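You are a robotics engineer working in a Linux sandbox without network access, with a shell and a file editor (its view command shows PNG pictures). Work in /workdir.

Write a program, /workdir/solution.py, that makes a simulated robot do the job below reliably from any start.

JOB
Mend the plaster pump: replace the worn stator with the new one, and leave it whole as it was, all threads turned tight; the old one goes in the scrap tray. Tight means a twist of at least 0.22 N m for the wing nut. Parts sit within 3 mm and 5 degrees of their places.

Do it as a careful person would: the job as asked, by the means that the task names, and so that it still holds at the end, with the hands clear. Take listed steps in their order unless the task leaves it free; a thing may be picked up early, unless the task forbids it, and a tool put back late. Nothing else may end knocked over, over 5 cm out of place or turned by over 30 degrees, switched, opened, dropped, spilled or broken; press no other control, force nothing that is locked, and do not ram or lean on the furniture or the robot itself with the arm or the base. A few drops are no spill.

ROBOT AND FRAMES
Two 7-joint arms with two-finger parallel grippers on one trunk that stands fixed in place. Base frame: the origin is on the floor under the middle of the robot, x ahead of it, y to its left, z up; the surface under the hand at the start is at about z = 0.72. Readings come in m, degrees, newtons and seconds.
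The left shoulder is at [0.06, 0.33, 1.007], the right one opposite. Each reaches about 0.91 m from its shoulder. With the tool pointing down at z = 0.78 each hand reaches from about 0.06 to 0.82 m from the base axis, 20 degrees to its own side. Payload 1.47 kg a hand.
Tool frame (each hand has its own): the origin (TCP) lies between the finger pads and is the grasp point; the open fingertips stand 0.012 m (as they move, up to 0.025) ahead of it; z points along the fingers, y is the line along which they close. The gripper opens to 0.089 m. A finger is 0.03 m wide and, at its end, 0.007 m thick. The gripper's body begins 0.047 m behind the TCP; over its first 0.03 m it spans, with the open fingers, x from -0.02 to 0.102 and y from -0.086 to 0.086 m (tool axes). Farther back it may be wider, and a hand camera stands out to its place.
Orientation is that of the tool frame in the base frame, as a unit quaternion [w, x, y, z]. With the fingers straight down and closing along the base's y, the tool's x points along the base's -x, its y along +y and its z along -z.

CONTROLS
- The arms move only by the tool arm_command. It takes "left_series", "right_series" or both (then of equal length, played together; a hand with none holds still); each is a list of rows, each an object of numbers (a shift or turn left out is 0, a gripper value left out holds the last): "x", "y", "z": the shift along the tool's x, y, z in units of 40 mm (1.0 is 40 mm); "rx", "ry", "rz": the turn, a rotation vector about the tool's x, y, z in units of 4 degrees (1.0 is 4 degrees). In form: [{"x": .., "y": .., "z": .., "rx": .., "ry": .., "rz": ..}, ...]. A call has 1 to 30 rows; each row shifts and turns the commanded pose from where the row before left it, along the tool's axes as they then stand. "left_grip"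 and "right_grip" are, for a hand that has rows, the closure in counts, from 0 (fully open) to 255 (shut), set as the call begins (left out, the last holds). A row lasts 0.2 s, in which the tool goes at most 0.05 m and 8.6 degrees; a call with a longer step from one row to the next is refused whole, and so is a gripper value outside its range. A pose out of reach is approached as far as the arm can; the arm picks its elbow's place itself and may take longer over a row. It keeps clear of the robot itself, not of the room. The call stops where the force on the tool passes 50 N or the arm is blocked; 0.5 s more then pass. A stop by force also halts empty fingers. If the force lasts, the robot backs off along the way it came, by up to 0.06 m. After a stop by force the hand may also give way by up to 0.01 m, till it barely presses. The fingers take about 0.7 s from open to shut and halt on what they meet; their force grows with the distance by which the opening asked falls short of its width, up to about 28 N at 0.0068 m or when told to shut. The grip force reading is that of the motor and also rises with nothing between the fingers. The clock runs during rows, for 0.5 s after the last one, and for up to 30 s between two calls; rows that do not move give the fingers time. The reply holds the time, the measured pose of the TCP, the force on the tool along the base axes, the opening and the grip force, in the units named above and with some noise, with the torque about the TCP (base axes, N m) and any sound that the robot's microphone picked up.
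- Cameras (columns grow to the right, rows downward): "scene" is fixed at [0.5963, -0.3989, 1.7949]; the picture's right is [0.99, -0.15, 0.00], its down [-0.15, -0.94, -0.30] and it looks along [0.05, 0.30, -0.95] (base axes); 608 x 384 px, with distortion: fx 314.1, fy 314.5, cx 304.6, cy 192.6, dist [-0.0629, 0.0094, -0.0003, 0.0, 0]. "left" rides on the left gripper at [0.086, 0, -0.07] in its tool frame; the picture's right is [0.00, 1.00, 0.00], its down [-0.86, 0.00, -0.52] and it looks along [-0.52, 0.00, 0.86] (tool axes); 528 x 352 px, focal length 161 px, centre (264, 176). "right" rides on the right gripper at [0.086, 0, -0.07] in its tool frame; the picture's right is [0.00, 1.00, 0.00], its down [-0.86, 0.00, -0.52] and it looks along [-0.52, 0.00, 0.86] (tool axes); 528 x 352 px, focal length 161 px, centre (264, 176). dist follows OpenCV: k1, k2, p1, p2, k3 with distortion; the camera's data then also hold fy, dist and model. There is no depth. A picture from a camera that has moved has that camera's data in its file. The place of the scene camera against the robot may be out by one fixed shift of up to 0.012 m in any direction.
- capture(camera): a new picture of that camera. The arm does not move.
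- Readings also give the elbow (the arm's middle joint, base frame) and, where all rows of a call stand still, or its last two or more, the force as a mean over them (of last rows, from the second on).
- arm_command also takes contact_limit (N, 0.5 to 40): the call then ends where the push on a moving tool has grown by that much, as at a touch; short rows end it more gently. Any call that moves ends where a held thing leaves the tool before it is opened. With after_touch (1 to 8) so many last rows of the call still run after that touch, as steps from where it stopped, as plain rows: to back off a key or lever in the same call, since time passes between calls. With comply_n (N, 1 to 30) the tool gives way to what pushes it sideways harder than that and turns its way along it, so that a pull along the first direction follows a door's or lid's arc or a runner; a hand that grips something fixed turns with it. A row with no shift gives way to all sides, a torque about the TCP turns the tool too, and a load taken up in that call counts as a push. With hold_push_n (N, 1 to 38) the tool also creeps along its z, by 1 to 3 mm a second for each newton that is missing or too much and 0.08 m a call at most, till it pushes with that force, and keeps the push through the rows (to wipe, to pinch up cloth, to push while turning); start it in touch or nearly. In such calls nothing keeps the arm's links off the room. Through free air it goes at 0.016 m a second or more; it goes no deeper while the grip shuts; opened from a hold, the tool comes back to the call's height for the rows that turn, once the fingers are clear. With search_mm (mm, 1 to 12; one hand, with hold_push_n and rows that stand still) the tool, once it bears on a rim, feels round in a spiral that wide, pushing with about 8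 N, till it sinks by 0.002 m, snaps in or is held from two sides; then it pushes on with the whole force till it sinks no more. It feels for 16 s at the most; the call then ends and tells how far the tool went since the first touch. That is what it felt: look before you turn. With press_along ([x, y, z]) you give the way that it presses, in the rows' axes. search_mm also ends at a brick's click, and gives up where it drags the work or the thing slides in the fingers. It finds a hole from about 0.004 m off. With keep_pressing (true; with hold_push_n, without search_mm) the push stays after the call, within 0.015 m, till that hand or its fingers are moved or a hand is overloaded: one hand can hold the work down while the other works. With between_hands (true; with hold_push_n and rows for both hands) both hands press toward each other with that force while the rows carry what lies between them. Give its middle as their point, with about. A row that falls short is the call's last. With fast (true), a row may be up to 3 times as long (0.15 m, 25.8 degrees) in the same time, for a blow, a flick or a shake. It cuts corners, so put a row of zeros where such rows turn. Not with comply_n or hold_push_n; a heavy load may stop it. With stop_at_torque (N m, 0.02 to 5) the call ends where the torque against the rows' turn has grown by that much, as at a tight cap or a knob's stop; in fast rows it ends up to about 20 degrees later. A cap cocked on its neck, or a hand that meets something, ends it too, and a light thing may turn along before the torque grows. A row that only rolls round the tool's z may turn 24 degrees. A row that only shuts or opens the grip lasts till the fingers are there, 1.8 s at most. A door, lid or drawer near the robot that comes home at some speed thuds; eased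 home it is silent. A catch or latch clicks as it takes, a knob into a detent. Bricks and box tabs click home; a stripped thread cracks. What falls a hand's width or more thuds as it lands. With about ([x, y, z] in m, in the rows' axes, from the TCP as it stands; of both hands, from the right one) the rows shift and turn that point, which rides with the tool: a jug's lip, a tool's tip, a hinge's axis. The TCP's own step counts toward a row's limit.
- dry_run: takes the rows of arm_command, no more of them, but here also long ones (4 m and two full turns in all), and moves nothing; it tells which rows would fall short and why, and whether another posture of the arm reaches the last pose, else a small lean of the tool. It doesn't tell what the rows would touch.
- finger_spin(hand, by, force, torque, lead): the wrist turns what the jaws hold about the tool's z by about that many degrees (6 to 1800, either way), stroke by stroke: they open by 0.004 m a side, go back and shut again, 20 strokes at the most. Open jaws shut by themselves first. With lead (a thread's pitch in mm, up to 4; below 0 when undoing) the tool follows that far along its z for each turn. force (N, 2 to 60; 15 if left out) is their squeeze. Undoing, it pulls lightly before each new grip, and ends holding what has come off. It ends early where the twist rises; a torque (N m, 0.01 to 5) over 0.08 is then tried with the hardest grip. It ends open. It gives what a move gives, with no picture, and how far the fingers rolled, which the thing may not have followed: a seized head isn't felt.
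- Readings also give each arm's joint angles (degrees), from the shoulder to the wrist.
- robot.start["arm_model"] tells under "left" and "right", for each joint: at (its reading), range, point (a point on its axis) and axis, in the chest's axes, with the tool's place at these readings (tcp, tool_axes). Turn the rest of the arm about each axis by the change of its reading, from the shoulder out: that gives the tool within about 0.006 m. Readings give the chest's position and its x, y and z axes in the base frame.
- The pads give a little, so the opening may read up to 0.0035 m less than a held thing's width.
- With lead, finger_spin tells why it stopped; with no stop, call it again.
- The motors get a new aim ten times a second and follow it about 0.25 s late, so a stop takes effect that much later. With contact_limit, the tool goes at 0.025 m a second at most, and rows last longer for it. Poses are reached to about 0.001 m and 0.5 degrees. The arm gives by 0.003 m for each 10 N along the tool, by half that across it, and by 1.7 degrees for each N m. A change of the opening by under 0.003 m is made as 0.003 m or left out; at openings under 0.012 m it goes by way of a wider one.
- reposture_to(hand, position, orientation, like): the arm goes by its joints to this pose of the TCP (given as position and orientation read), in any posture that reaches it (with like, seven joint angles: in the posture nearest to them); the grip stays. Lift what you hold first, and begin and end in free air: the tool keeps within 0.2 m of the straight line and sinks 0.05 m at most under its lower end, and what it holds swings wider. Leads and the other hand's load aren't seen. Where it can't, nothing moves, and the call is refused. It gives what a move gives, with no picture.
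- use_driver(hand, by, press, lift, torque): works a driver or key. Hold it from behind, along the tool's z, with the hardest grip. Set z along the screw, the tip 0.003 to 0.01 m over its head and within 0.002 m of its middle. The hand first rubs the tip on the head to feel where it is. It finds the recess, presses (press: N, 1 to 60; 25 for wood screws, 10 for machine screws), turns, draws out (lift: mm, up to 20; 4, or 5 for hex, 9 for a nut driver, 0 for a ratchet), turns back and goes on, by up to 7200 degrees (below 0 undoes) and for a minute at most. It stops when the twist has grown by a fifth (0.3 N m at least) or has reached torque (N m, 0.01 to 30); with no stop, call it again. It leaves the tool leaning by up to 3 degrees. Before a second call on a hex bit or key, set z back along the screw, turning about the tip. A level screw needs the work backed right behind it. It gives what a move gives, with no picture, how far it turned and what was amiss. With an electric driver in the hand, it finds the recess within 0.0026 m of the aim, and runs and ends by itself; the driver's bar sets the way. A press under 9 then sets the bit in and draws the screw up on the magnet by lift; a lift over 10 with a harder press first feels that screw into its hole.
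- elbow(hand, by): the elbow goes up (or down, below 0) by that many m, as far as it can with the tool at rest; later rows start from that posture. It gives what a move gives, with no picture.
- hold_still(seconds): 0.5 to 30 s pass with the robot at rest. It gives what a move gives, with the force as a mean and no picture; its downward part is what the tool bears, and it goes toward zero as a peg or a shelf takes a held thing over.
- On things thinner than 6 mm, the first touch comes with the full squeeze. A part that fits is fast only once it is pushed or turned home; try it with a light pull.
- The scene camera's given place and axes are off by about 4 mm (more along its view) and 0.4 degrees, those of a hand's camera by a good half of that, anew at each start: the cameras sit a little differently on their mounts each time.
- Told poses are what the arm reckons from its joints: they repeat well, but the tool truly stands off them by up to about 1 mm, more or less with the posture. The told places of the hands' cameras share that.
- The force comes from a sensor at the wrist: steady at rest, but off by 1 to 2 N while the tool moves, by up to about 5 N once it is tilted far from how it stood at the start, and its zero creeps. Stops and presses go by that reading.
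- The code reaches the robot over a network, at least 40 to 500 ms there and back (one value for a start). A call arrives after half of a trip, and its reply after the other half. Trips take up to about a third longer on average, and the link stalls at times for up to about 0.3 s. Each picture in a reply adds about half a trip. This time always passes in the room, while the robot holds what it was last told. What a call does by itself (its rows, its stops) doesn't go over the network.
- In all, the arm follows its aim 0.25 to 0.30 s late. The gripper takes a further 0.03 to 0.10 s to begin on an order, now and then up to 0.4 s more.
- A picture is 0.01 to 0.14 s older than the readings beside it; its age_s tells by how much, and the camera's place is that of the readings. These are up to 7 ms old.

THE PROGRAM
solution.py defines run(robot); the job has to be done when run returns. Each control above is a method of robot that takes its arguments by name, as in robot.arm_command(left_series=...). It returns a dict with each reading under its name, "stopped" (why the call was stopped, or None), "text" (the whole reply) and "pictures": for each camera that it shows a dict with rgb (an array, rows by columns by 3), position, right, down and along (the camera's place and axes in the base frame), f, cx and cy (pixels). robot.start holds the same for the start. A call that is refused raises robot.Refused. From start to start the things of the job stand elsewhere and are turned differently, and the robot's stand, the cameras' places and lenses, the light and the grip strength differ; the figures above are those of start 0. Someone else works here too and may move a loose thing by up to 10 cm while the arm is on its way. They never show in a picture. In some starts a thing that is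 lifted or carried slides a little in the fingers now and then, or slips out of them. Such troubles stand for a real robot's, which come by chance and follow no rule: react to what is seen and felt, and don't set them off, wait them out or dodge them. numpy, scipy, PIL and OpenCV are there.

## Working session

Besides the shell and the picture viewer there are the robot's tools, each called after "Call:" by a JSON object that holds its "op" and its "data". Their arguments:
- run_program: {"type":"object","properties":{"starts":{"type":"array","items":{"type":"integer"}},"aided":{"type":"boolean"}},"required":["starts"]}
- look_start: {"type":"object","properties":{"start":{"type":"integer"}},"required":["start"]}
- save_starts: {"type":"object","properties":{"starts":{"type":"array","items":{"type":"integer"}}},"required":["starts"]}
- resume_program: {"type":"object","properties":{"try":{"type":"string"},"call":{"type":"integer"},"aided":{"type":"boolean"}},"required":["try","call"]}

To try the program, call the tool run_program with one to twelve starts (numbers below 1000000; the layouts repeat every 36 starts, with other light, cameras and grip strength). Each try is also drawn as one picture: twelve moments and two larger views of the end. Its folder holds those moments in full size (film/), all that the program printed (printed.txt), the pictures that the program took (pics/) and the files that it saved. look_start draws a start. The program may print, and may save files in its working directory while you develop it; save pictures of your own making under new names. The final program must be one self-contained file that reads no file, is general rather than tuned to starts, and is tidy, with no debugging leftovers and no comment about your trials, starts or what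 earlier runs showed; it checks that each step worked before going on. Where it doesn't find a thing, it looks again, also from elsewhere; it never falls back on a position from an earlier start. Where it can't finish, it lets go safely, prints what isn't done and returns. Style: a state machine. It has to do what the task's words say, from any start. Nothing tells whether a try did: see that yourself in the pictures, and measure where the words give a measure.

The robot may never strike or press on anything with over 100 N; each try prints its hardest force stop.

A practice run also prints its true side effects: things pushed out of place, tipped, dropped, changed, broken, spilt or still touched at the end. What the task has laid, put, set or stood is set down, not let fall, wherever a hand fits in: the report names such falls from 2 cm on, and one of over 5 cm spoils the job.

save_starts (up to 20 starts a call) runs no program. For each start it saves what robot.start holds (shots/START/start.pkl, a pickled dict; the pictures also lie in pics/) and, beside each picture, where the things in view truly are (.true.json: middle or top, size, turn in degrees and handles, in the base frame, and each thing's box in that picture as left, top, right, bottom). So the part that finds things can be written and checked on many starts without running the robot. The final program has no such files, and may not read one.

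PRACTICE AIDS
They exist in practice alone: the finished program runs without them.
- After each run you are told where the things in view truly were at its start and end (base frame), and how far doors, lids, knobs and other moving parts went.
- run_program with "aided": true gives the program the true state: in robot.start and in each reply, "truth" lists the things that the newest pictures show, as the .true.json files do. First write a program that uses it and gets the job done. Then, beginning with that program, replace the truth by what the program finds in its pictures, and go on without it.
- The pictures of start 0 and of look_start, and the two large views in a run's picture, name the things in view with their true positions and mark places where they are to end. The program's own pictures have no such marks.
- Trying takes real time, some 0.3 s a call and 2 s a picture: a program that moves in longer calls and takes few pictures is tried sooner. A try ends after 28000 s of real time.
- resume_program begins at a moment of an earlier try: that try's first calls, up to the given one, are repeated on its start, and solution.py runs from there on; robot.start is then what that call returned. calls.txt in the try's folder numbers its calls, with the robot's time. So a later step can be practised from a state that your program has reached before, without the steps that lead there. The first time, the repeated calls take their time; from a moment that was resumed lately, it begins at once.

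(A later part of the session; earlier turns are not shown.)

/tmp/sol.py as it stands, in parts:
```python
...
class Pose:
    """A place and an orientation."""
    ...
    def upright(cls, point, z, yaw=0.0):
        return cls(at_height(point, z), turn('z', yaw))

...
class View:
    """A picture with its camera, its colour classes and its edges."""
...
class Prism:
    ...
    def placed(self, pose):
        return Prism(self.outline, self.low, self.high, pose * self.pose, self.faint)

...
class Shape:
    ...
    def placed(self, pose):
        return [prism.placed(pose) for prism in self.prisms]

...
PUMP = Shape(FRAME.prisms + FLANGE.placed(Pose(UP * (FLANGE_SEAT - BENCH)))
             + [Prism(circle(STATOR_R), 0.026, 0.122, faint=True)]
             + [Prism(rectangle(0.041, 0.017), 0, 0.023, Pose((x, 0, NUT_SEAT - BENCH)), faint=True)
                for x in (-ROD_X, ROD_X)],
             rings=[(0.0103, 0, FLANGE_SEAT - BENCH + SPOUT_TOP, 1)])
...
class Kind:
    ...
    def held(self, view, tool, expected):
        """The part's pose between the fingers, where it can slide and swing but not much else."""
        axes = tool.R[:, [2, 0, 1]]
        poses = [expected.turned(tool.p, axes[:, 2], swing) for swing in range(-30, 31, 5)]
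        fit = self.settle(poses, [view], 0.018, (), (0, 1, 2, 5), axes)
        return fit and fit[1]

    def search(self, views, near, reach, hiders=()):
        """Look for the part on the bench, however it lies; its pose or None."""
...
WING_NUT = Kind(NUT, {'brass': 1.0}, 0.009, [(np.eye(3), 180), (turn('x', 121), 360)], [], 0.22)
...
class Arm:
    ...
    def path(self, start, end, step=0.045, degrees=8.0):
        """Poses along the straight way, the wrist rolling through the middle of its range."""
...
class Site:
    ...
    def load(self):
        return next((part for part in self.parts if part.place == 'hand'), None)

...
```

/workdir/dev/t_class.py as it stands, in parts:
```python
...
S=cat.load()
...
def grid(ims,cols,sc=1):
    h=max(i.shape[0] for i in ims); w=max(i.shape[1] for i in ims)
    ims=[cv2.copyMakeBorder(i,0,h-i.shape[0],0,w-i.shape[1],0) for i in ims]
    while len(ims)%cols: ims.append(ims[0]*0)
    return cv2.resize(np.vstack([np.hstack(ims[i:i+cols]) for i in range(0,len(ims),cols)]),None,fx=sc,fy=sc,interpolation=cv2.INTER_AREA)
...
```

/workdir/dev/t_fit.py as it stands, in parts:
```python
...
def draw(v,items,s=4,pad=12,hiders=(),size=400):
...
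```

```bash
cd /workdir; cat > dev/lg.sh <<'E'
#!/bin/bash
# lg.sh run from to
awk -v a=$2 -v b=$3 '/^[0-9]/{n=$1} n>=a&&n<=b' /workdir/runs/$1/log.txt | sed -E 's/stopped in row ([0-9]+) \([a-z]+ hand\): (.{25}).*/STOP\1 \2/; s/hover_over/ho/; s/close_in/ci/; s/travel/tr/; s/, /,/g' | if [ -z "$4" ]; then sed 's/J \[[^]]*\]//'; else cat; fi | cut -c1-230
E
chmod +x dev/lg.sh; dev/lg.sh 017_start1 1 18 j; dev/lg.sh 017_start1 38 50;  dev/lg.sh 017_start1 96 185 | grep -v 'align r1'
```

```text
1 t4 find_pump/home r0 [0.2998,0.36,1.1999] h7.0 l0 F [0.0,-0.3,0.0] T0.00 o0.0888 J [-7,-38,0,110,0,107,0]  
      # {'new s': [([0.843,-0.153,0.77],152.0,0)],'outle': [([0.658,-0.212,0.869],-45.0,0)],'wing ': [([0.617,-0.171,0.867],-45.0,0),([0.699,-0.253,0.867],-45.0,0)],'worn ': [([0.658,-0.212,0.796],-45.0,0)],'worm ': [([0.496,-0.06
2 t8 find_pump/home r0 [0.6094,-0.2205,1.0701] h11.4 l0 F [0.2,0.1,-0.1] T0.00 o0.0888 J [12,17,0,78,0,85,0]  
3 find_pump/look PIC
4 t10 find_pump/roll r6 [0.6086,-0.2197,1.0696] h-108.8 l0 F [0.2,0.2,-0.3] T-0.01 o0.0888 J [22,17,-13,79,4,84,118]  
5 find_pump/look PIC
6 t13 find_pump/roll r11 [0.609,-0.2199,1.0702] h131.3 l0 F [0.2,0.2,0.1] T-0.01 o0.0888 J [0,17,14,79,-4,85,-118]  
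7 find_pump/look PIC
8 t16 survey r3 [0.6581,-0.2118,0.956] h131.3 l0 F [0.1,0.3,-0.1] T-0.01 o0.0888 J [1,29,13,81,-6,71,-116]  
9 t17 survey/roll r1 [0.6583,-0.2118,0.9549] h131.3 l0 F [0.1,0.2,-0.1] T0.00 o0.0888 J [1,29,13,81,-7,71,-116]  
10 survey/look PIC
11 t20 survey/roll r6 [0.6587,-0.2113,0.9548] h10.9 l0 F [0.0,0.3,-0.1] T0.00 o0.0888 J [15,28,-5,81,2,71,-1]  
12 survey/look PIC
13 t22 survey/roll r6 [0.6582,-0.2118,0.9548] h-109.0 l0 F [0.0,0.1,0.1] T0.00 o0.0888 J [30,30,-25,81,13,71,112]  
14 survey/look PIC
15 t28 unscrew_nut/ci/ho/tr r12 [0.6167,-0.1705,0.9541] h-45.2 l0 F [0.0,0.3,0.2] T0.00 o0.0888 J [28,22,-14,91,6,68,58]  
16 t29 unscrew_nut/ci/ho/tr/align r1 [0.6168,-0.1705,0.9542] h-45.2 l0 F [-0.1,0.2,0.1] T0.00 o0.0888 J [28,22,-14,91,6,68,58]  
17 t30 unscrew_nut/ci/ho/tr/align r1 [0.6173,-0.1705,0.9534] h-44.7 l0 F [0.0,0.2,-0.2] T0.00 o0.0888 J [28,22,-14,90,6,68,57]  
18 t34 unscrew_nut/ci r13 [0.6171,-0.1706,0.8937] h-44.7 l0 F [0.1,0.1,0.1] T0.00 o0.0507 J [27,26,-14,96,7,60,56]  
38 t104 unscrew_nut/screw/roll r11 [0.6173,-0.1709,0.8999] h-74.0 l0 F [0.2,0.5,0.0] T-0.01 o0.0504   
39 t107 unscrew_nut/screw/roll r11 [0.6169,-0.1712,0.9001] h106.3 l0 F [-2.4,-1.1,0.2] T-0.04 o0.0045   
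      # {'wing ': [([0.617,-0.171,0.874],106.0,0),([0.699,-0.253,0.867],-45.0,0)]}
40 t110 unscrew_nut/screw/roll r11 [0.6173,-0.1709,0.9005] h-74.2 l1 F [0.0,0.3,-0.3] T-0.01 o0.0504   
41 t114 unscrew_nut/screw/roll r11 [0.6167,-0.1712,0.9012] h106.4 l0 F [-2.6,-1.1,0.1] T-0.04 o0.0045   
      # {'wing ': [([0.617,-0.171,0.875],-74.0,0),([0.699,-0.253,0.867],-45.0,0)]}
42 t117 unscrew_nut/screw/roll r11 [0.6175,-0.1702,0.9008] h-73.9 l0 F [0.1,0.4,-0.2] T-0.01 o0.0504   
43 t120 unscrew_nut/screw/roll r11 [0.6171,-0.1713,0.901] h106.3 l0 F [-0.9,-2.0,-0.1] T-0.01 o0.0045   
      # {'wing ': [([0.617,-0.171,0.875],106.0,1),([0.699,-0.253,0.867],-45.0,0)]}
44 t122 unscrew_nut/feel r7 [0.6173,-0.1703,0.9138] h106.0 l0 F [0.0,0.3,-0.4] T-0.01 o0.0045   
      # {'wing ': [([0.617,-0.17,0.888],106.0,1),([0.699,-0.253,0.867],-45.0,0)]}
45 t129 unscrew_nut/park/put_down/tr r30 [0.5706,-0.2995,0.8829] h-89.7 l0 F [0.0,0.3,0.1] T0.00 o0.0045   
      # {'wing ': [([0.571,-0.3,0.857],-90.0,0),([0.699,-0.253,0.867],-45.0,0)]}
46 t131 unscrew_nut/park/put_down/tr r3 [0.5706,-0.2996,0.8062] h-89.7 l0 F [-0.3,0.4,-0.3] T-0.01 o0.0045   
      # {'wing ': [([0.571,-0.3,0.78],-90.0,0),([0.699,-0.253,0.867],-45.0,0)]}
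47 t132 unscrew_nut/park/put_down/tr/align r1 [0.5703,-0.2992,0.8064] h-89.6 l0 F [-0.1,0.4,-0.4] T-0.01 o0.0045   
      # {'wing ': [([0.57,-0.3,0.78],-90.0,0),([0.699,-0.253,0.867],-45.0,0)]}
48 t132 unscrew_nut/park/put_down/tr/align r1 [0.5699,-0.2997,0.8078] h-89.5 l0 F [-0.2,0.3,-0.2] T-0.01 o0.0045   
      # {'wing ': [([0.57,-0.3,0.782],-90.0,1),([0.699,-0.253,0.867],-45.0,0)]}
49 t134 unscrew_nut/park/put_down/align r2 [0.57,-0.2996,0.7764] h-89.5 l0 F [0.1,0.4,-0.3] T-0.01 o0.0045   
      # {'wing ': [([0.57,-0.3,0.75],-90.0,1),([0.699,-0.253,0.867],-45.0,0)]}
50 t134 unscrew_nut/park/put_down/align r1 [0.5703,-0.2997,0.7777] h-90.1 l0 F [0.0,0.4,-0.3] T-0.01 o0.0045   
      # {'wing ': [([0.57,-0.3,0.752],-90.0,0),([0.699,-0.253,0.867],-45.0,0)]}
97 t263 lift_flange/pick/ci r13 [0.6578,-0.2122,0.8649] h-45.0 l0 F [-0.1,0.4,0.0] T-0.01 o0.0888   
98 t264 lift_flange/pick/take/jaws r2 [0.6579,-0.2122,0.8651] h-45.0 l0 F [-0.2,0.4,0.2] T0.00 o0.0621   
99 lift_flange/measure_load/look PIC
100 t267 lift_flange/feel r8 [0.6578,-0.2121,0.9] h-45.0 l0 F [0.0,0.3,-2.8] T-0.02 o0.0621   
      # {'outle': [([0.658,-0.212,0.904],-45.0,0)]}
101 t271 lift_flange/park/put_down/tr r15 [0.4456,-0.2832,0.793] h-45.2 l1 F [-0.1,0.4,-2.5] T-0.02 o0.0621   
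      # {'outle': [([0.446,-0.283,0.797],-45.0,0)]}
      # {'outle': [([0.445,-0.283,0.797],-45.0,1)]}
      # {'outle': [([0.446,-0.282,0.797],-45.0,0)]}
104 lift_flange/park/put_down/measure_load/look PIC
105 t274 lift_flange/park/put_down/align r2 [0.4464,-0.2828,0.7628] h-45.1 l0 F [-0.1,0.2,-2.7] T-0.02 o0.0621   
      # {'outle': [([0.446,-0.283,0.767],-45.0,0)]}
      # {'outle': [([0.445,-0.282,0.767],-45.0,0)]}
107 t278 lift_flange/park/put_down/feel r16 [0.4452,-0.282,0.7435] h-45.0 l0 F [-0.3,0.4,-2.2] T-0.03 o0.0621  STOP13 the force on the tool cha
      # {'outle': [([0.445,-0.282,0.747],-45.0,0)]}
108 t280 lift_flange/park/put_down/let_go/jaws r2 [0.4452,-0.282,0.7435] h-45.0 l0 F [-0.1,0.5,0.1] T-0.02 o0.0885   
109 t282 lift_flange/park/put_down/let_go r4 [0.4454,-0.2827,0.8029] h-45.1 l0 F [0.0,0.4,-0.1] T-0.02 o0.0885   
110 t282 lift_flange/park/put_down/let_go/jaws r2 [0.4454,-0.2824,0.8028] h-45.0 l0 F [-0.1,0.3,0.1] T-0.02 o0.0885   
111 t286 scrap_stator/pick/ci/ho/tr r11 [0.6584,-0.2114,0.89] h-29.8 l15 F [-0.1,0.4,0.1] T-0.03 o0.0885   
114 t291 scrap_stator/pick/ci r13 [0.6578,-0.212,0.8311] h-29.8 l15 F [-0.2,0.4,0.2] T-0.02 o0.0885   
115 t293 scrap_stator/pick/take/jaws r2 [0.6577,-0.2121,0.8312] h-29.8 l15 F [-0.1,0.0,0.2] T-0.05 o0.0483   
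116 t294 scrap_stator/feel r5 [0.6577,-0.2117,0.8507] h-29.9 l15 F [-0.1,0.2,-4.2] T-0.03 o0.0483   
      # {'worn ': [([0.657,-0.211,0.815],-45.0,0)]}
117 t299 scrap_stator/tr r20 [0.4946,-0.0641,0.9192] h45.2 l15 F [-0.6,0.5,-4.0] T-0.05 o0.0483   
      # {'worn ': [([0.494,-0.064,0.878],30.0,0)]}
      # {'worn ': [([0.493,-0.065,0.878],30.0,0)]}
      # {'worn ': [([0.494,-0.064,0.878],30.0,0)]}
120 scrap_stator/look PIC
121 t303 scrap_stator/put_down/tr r6 [0.4946,-0.0635,0.8594] h45.2 l15 F [-0.1,0.6,-4.2] T-0.04 o0.0483   
      # {'worn ': [([0.494,-0.064,0.818],30.0,0)]}
      # {'worn ': [([0.494,-0.064,0.819],31.0,0)]}
124 scrap_stator/put_down/measure_load/look PIC
125 t306 scrap_stator/put_down/align r2 [0.4934,-0.064,0.8351] h45.8 l15 F [-0.4,0.5,-3.9] T-0.03 o0.0483   
      # {'worn ': [([0.493,-0.064,0.794],31.0,0)]}
      # {'worn ': [([0.493,-0.064,0.792],30.0,0)]}
127 t310 scrap_stator/put_down/feel r16 [0.4939,-0.0638,0.8151] h45.2 l15 F [-0.1,0.8,-2.8] T-0.02 o0.0483  STOP12 the force on the tool cha
      # {'worn ': [([0.494,-0.064,0.774],30.0,0)]}
128 t312 scrap_stator/put_down/let_go/jaws r2 [0.4941,-0.0636,0.8153] h45.2 l15 F [-0.1,0.4,0.1] T-0.03 o0.0888   
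      # {'worn ': [([0.493,-0.064,0.774],30.0,0)]}
129 t313 scrap_stator/put_down/let_go r3 [0.4938,-0.0644,0.8751] h45.1 l15 F [-0.3,0.5,-0.1] T-0.04 o0.0888   
130 t314 scrap_stator/put_down/let_go/jaws r2 [0.4939,-0.0642,0.8751] h45.2 l15 F [-0.2,0.4,-0.1] T-0.04 o0.0888   
131 scrap_stator/look PIC
132 t318 fit_stator/pick/ci/ho/tr r13 [0.8441,-0.1543,0.8656] h11.7 l30 F [-0.3,0.5,0.0] T-0.06 o0.0888   
135 fit_stator/pick/ci/ho/look PIC
138 t325 fit_stator/pick/ci r12 [0.8443,-0.153,0.8045] h11.7 l30 F [-0.3,0.3,0.2] T-0.04 o0.0888   
139 t327 fit_stator/pick/take/jaws r2 [0.8438,-0.1526,0.8047] h11.8 l30 F [0.0,0.7,0.1] T-0.04 o0.0492   
140 t328 fit_stator r3 [0.8439,-0.1531,0.8342] h11.9 l30 F [-0.3,0.3,-4.0] T-0.05 o0.0492   
      # {'new s': [([0.843,-0.153,0.8],152.0,0)]}
141 fit_stator/over_seat/measure_load/look PIC
142 t332 fit_stator/over_seat/tr r15 [0.6579,-0.2127,0.9484] h-45.2 l30 F [-0.1,0.2,-4.2] T-0.02 o0.0492   
      # {'new s': [([0.657,-0.212,0.914],95.0,0)]}
      # {'new s': [([0.657,-0.211,0.915],95.0,0)]}
145 fit_stator/over_seat/measure_load/look PIC
      # {'new s': [([0.657,-0.212,0.915],95.0,0)]}
146 t336 fit_stator/over_seat/tr r5 [0.6584,-0.2123,0.9347] h-45.1 l30 F [0.0,0.1,-4.0] T-0.01 o0.0492   
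      # {'new s': [([0.658,-0.212,0.9],95.0,0)]}
      # {'new s': [([0.657,-0.212,0.9],95.0,0)]}
      # {'new s': [([0.657,-0.211,0.899],95.0,0)]}
149 t344 fit_stator/push_home/feel r28 [0.6579,-0.2117,0.8307] h-45.1 l30 F [0.3,-1.2,-2.5] T-0.03 o0.0489  STOP28 the force on the tool cha
      # {'new s': [([0.657,-0.211,0.796],94.0,0)]}
150 t346 fit_stator/let_go/jaws r2 [0.6579,-0.2118,0.8306] h-45.1 l30 F [-0.2,0.1,0.1] T-0.01 o0.0888   
151 t347 fit_stator/let_go r4 [0.6579,-0.2112,0.8909] h-45.1 l30 F [-0.1,0.3,0.1] T-0.03 o0.0888   
152 t348 fit_stator/let_go/jaws r2 [0.6579,-0.2116,0.8908] h-45.2 l30 F [0.0,0.0,0.2] T-0.02 o0.0888   
153 fit_stator/look PIC
154 t352 fit_flange/pick/ci/ho/tr r11 [0.446,-0.2829,0.8026] h-44.8 l0 F [-0.2,0.3,-0.2] T-0.01 o0.0888   
157 fit_flange/pick/ci/ho/look PIC
160 t359 fit_flange/pick/ci r12 [0.4459,-0.2828,0.7432] h-44.8 l1 F [0.2,0.6,0.2] T-0.01 o0.0888   
161 t360 fit_flange/pick/take/jaws r2 [0.4454,-0.2829,0.7427] h-44.8 l1 F [0.5,0.6,0.2] T0.00 o0.0621   
162 t362 fit_flange r3 [0.4452,-0.2816,0.773] h-44.8 l1 F [-0.2,0.0,-3.0] T-0.01 o0.0621   
      # {'outle': [([0.445,-0.281,0.777],-45.0,0)]}
163 fit_flange/over_seat/measure_load/look PIC
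164 t366 fit_flange/over_seat/tr r16 [0.6584,-0.2115,0.9084] h-44.7 l1 F [-0.3,0.2,-2.8] T-0.02 o0.0621   
      # {'outle': [([0.658,-0.211,0.913],-45.0,0)]}
      # {'outle': [([0.658,-0.212,0.915],-45.0,0)]}
167 fit_flange/over_seat/measure_load/look PIC
168 t370 fit_flange/over_seat/tr r5 [0.6585,-0.2127,0.8966] h-44.8 l1 F [-0.3,0.1,-2.6] T-0.01 o0.0621   
      # {'outle': [([0.658,-0.212,0.901],-45.0,0)]}
      # {'outle': [([0.658,-0.212,0.9],-45.0,0)]}
      # {'outle': [([0.657,-0.211,0.9],-45.0,0)]}
171 t374 fit_flange/push_home/feel r10 [0.6585,-0.2119,0.8645] h-44.8 l1 F [0.0,0.0,-2.2] T0.00 o0.0621  STOP10 the force on the tool cha
      # {'outle': [([0.658,-0.211,0.869],-45.0,0)]}
172 t376 fit_flange/let_go/jaws r2 [0.6585,-0.2118,0.8646] h-44.8 l1 F [-0.2,0.2,0.0] T-0.01 o0.0888   
173 t377 fit_flange/let_go r4 [0.658,-0.2118,0.9245] h-44.8 l1 F [-0.4,0.0,-0.2] T-0.01 o0.0888   
174 t378 fit_flange/let_go/jaws r2 [0.6585,-0.2118,0.9245] h-44.8 l1 F [-0.1,0.2,-0.1] T-0.01 o0.0888   
175 t381 start_nut/pick/ci/ho/tr r12 [0.5693,-0.3,0.8186] h-90.1 l0 F [-0.1,0.1,0.1] T-0.01 o0.0888   
178 start_nut/pick/ci/ho/look PIC
181 t388 start_nut/pick/ci r13 [0.5696,-0.3,0.7577] h-90.5 l0 F [-0.1,0.3,-0.1] T-0.01 o0.0507   
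182 t390 start_nut/pick/take/jaws r2 [0.5695,-0.3,0.7578] h-90.5 l0 F [-0.3,0.2,0.0] T-0.01 o0.0045   
      # {'wing ': [([0.57,-0.3,0.732],-91.0,0),([0.64,-0.371,0.731],0.0,0)]}
183 t391 start_nut r3 [0.5697,-0.3007,0.7888] h-90.5 l0 F [-0.1,0.3,-0.4] T-0.02 o0.0045   
      # {'wing ': [([0.57,-0.301,0.763],-91.0,0),([0.64,-0.371,0.731],0.0,0)]}
184 t398 start_nut/tr r30 [0.6161,-0.1754,0.9266] h97.7 l0 F [0.0,0.2,-0.3] T-0.02 o0.0045   
      # {'wing ': [([0.616,-0.175,0.9],98.0,1),([0.64,-0.371,0.731],0.0,0)]}
185 t399 start_nut/tr r3 [0.617,-0.1701,0.9264] h105.5 l0 F [0.0,0.3,-0.2] T-0.02 o0.0045   
      # {'wing ': [([0.617,-0.17,0.9],106.0,0),([0.64,-0.371,0.731],0.0,0)]}
```

```bash
cd /workdir; cat > dev/rl.py <<'E'
import sys; sys.path.insert(0,'/workdir/dev')
from t_fit import *
def pv(run,n,mount=True):
    r=pickle.load(open(f'/workdir/runs/{run}/p{n:03d}.pkl','rb')); c,p=list(r['pictures'].items())[0]; p=dict(p,rgb=cv2.imdecode(p['rgb'],1))
    op=r['opening']+(0.012 if 'measure' in r['who'] else 0)
    v=S.View(p,None if c=='scene' else op,r['mount'] if mount and c!='scene' else None); v.truth=r['truth']; v.who=r['who']; return v
def bgr(v): return v.rgb[:,:,::-1].astype(np.uint8)
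def tru(v,name): return [t for t in v.truth if t['name']==name]
E
python3 - <<'E'
import sys; sys.path.insert(0,'/workdir/dev')
from rl import *
v=pv('017_start1',231); P=S.Pose.upright((0.6578,-0.212),0.72,-45)
p=S.WING_NUT.search([v],(0.666,-0.32),0.3,S.PUMP.placed(P)); print(p.p,p.yaw,p.lean,tru(v,'wing nut'))
ims=[bgr(v),draw(v,[(S.NUT,p)],size=350)]+[bgr(pv('017_start0',n)) for n in (143,147)]
cv2.imwrite('/tmp/a.png',grid(ims,2))
s=pickle.load(open('shots/0/start.pkl','rb')); print(s['arm_model']['right']['range'],s['arm_model']['left']['range'])
E
grep -h "range\|dry" runs/009_start0/printed.txt | cut -c1-400 | head -3; grep "would fall" runs/009_start0/printed.txt
```

```text
[ 0.5108183  -0.05237973  0.7338957 ] -87.77630869266319 59.00000000000001 [{'name': 'wing nut', 'centre': [0.617, -0.171, 0.867], 'size': [0.039, 0.017, 0.023], 'yaw': 106.0, 'tilt': 0, 'foot_top_z': [0.856, 0.879]}, {'name': 'wing nut', 'centre': [0.657, -0.337, 0.731], 'size': [0.039, 0.017, 0.023], 'yaw': 26.0, 'tilt': 0, 'foot_top_z': [0.72, 0.743]}]
[[-175.0, 175.0], [-116.0, 118.0], [-175.0, 175.0], [-3.0, 181.0], [-175.0, 175.0], [-95.0, 178.0], [-175.0, 175.0]] [[-175.0, 175.0], [-116.0, 118.0], [-175.0, 175.0], [-3.0, 181.0], [-175.0, 175.0], [-95.0, 178.0], [-175.0, 175.0]]
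right hand would fall short: row 7, 8 (row 7: joint 7 at its end (1 is at the shoulder); short by 0.0 m and 20.0 degrees; another posture of the arm reaches the last pose)
```

View /tmp/a.png

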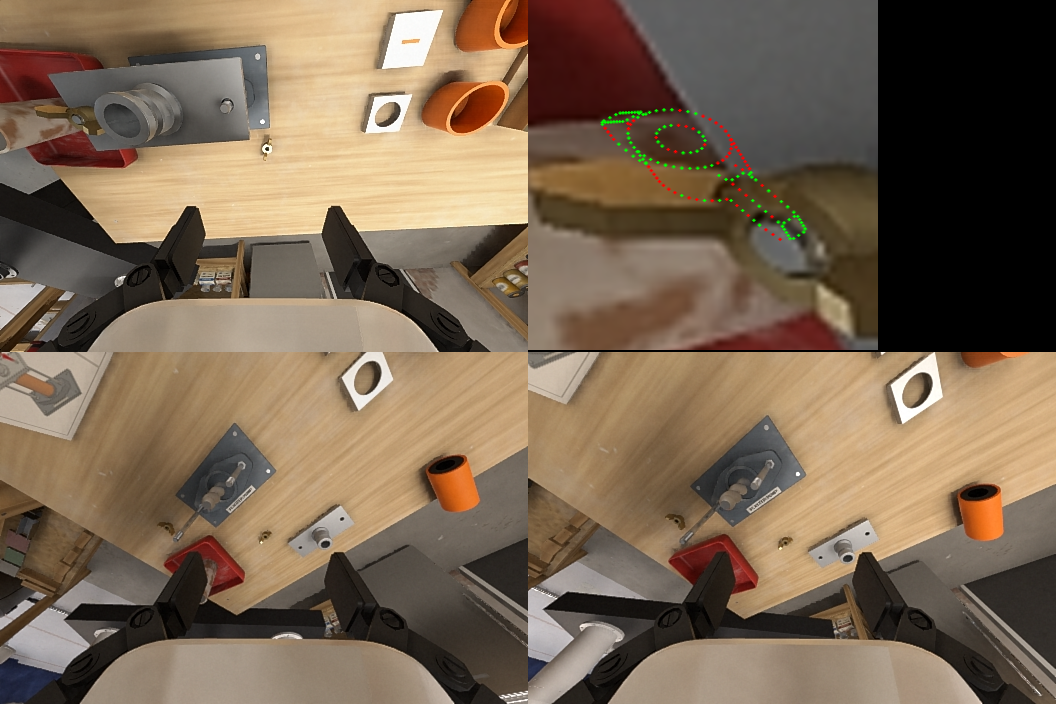

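```bash
cd /workdir; cat > dev/ev.py <<'E'
import pickle,sys,glob,numpy as np
for d in sorted(glob.glob(f'/workdir/runs/{sys.argv[1]}_*')):
    try: recs=pickle.load(open(d+'/recs.pkl','rb'))
    except Exception: continue
    last={}; held={}; out=[]
    for n,t,who,p,R,op,T in recs:
        for x in T or []:
            name=x['name']; c=np.array(x.get('centre') or x.get('top'))
            if name=='scrap tray': continue
            loc=R.T@(c-p); near=np.linalg.norm(loc)<0.07
            if name in('wing nut','wall box'):
                if name=='wing nut' and near and 0.003<op<0.006 and 'screw' not in who.split('/')[1:] :
                    if 'nut' in held and n-held['nut'][0]<4 and np.abs(loc-held['nut'][1]).max()>0.0025: out.append(f'{n} {who[-25:]} SLIDE nut {np.round((loc-held["nut"][1])*1e3)} tilt {x["tilt"]}')
                    held['nut']=(n,loc)
                elif not near:
                    L=last.setdefault(name,[])
                    if L and min(np.linalg.norm(c-q) for q in L)>0.01 and name=='wing nut' and n>3: out.append(f'{n} {who[-25:]} nut seen at {c} tilt {x["tilt"]}')
                if name=='wing nut': last.setdefault(name,[]).append(c)
                continue
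            grip=near and op<0.066 and op>0.04 and name in('outlet flange','worn stator','new stator') and 'nut' not in who.split('/')[0] and 'tighten' not in who
            if grip:
                if name in held and n-held[name][0]<4 and np.abs(loc-held[name][1]).max()>0.0025 and 'take' not in who: out.append(f'{n} {who[-25:]} SLIDE {name} {np.round((loc-held[name][1])*1e3)} tilt {x["tilt"]}')
                held[name]=(n,loc)
            elif name in last and np.linalg.norm(c-last[name][1])>0.006 and not (near and name in held and n-held[name][0]<4): out.append(f'{last[name][0]}-{n} {who[-30:]} MOVED {name} {last[name][1]}->{c} tilt {x.get("tilt")}')
            last[name]=(n,c)
    print(d.split('/')[-1],*out[:int(sys.argv[2]) if len(sys.argv)>2 else 6],sep='\n   ')
E
python3 dev/ev.py 017; grep -h wiggle runs/017_*/log.txt | sed 's/J \[[^]]*\]//' | cut -c1-260
```

```text
017_start0
   139-141 fit_stator/over_seat/travel MOVED new stator [ 0.683 -0.328  0.8  ]->[ 0.579 -0.494  0.748] tilt 86
   141-142 recover/jaws MOVED new stator [ 0.579 -0.494  0.748]->[ 0.681 -0.587  0.745] tilt 90
   283 over/park/put_down/travel SLIDE new stator [-4.  0. -1.] tilt 15
017_start1
   117 scrap_stator/travel SLIDE worn stator [-1. -0.  5.] tilt 0
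   229 start_nut/travel nut seen at [ 0.657 -0.337  0.731] tilt 0
017_start2
017_start23
   230 start_nut/travel SLIDE nut [ 0. -1.  3.] tilt 1
265 t561 fit_stator/push_home/wiggle_in r3 [0.7081, -0.0855, 0.95] h44.8 l76 F [0.5, -0.1, -3.2] T0.07 o0.0481   
267 t577 fit_stator/push_home/wiggle_in r3 [0.7588, -0.0269, 0.936] h44.9 l76 F [0.3, -0.2, -4.0] T0.06 o0.0481   
269 t581 fit_stator/push_home/wiggle_in r3 [0.7596, -0.027, 0.9123] h45.2 l77 F [0.5, -1.0, -2.0] T0.09 o0.0481  stopped in row 3 (right hand): the force on the tool passed its limit at 50 N (the readings are from after the stop); the commanded pose is now the
189 t406 start_nut/wiggle_in r3 [0.6167, -0.1713, 0.9012] h106.0 l0 F [-0.7, 0.5, 0.0] T0.01 o0.0045  stopped in row 3 (right hand): it sank and bears again, or is held from two sides; the commanded pose is now the measured one ['the right tool went since the 
170 t381 fit_flange/push_home/wiggle_in r3 [0.5144, 0.4647, 0.8659] h-0.1 l1 F [0.3, 0.0, -2.7] T0.02 o0.0619  stopped in row 3 (left hand): it sank and bears again, or is held from two sides; the commanded pose is now the measured one ['the left tool went sin
187 t414 start_nut/wiggle_in r3 [0.4567, 0.4645, 0.901] h108.4 l1 F [0.4, 0.5, 0.1] T0.03 o0.0046  stopped in row 3 (left hand): it sank and bears again, or is held from two sides; the commanded pose is now the measured one ['the left tool went since the first
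231 t553 start_nut/wiggle_in r3 [0.5735, 0.4642, 0.902] h105.1 l0 F [-1.9, 0.9, 7.2] T0.04 o0.0046   ['the left tool went since the first touch: [0.0002, 0.0004, -0.0002]']
172 t377 fit_flange/push_home/wiggle_in r3 [0.6638, 0.3656, 0.8658] h0.0 l0 F [0.8, 1.8, 3.8] T0.07 o0.0621   ['the left tool went since the first touch: [-0.0013, 0.0009, -0.0026]']
190 t413 start_nut/wiggle_in r3 [0.6073, 0.367, 0.9011] h93.7 l0 F [-0.1, -0.3, 0.4] T0.00 o0.0045  stopped in row 3 (left hand): it sank and bears again, or is held from two sides; the commanded pose is now the measured one ['the left tool went since the firs
234 t534 start_nut/wiggle_in r3 [0.7234, 0.3657, 0.9038] h92.9 l0 F [0.8, -0.1, 0.3] T0.00 o0.0045  stopped in row 3 (left hand): it sank and bears again, or is held from two sides; the commanded pose is now the measured one ['the left tool went since the firs
```

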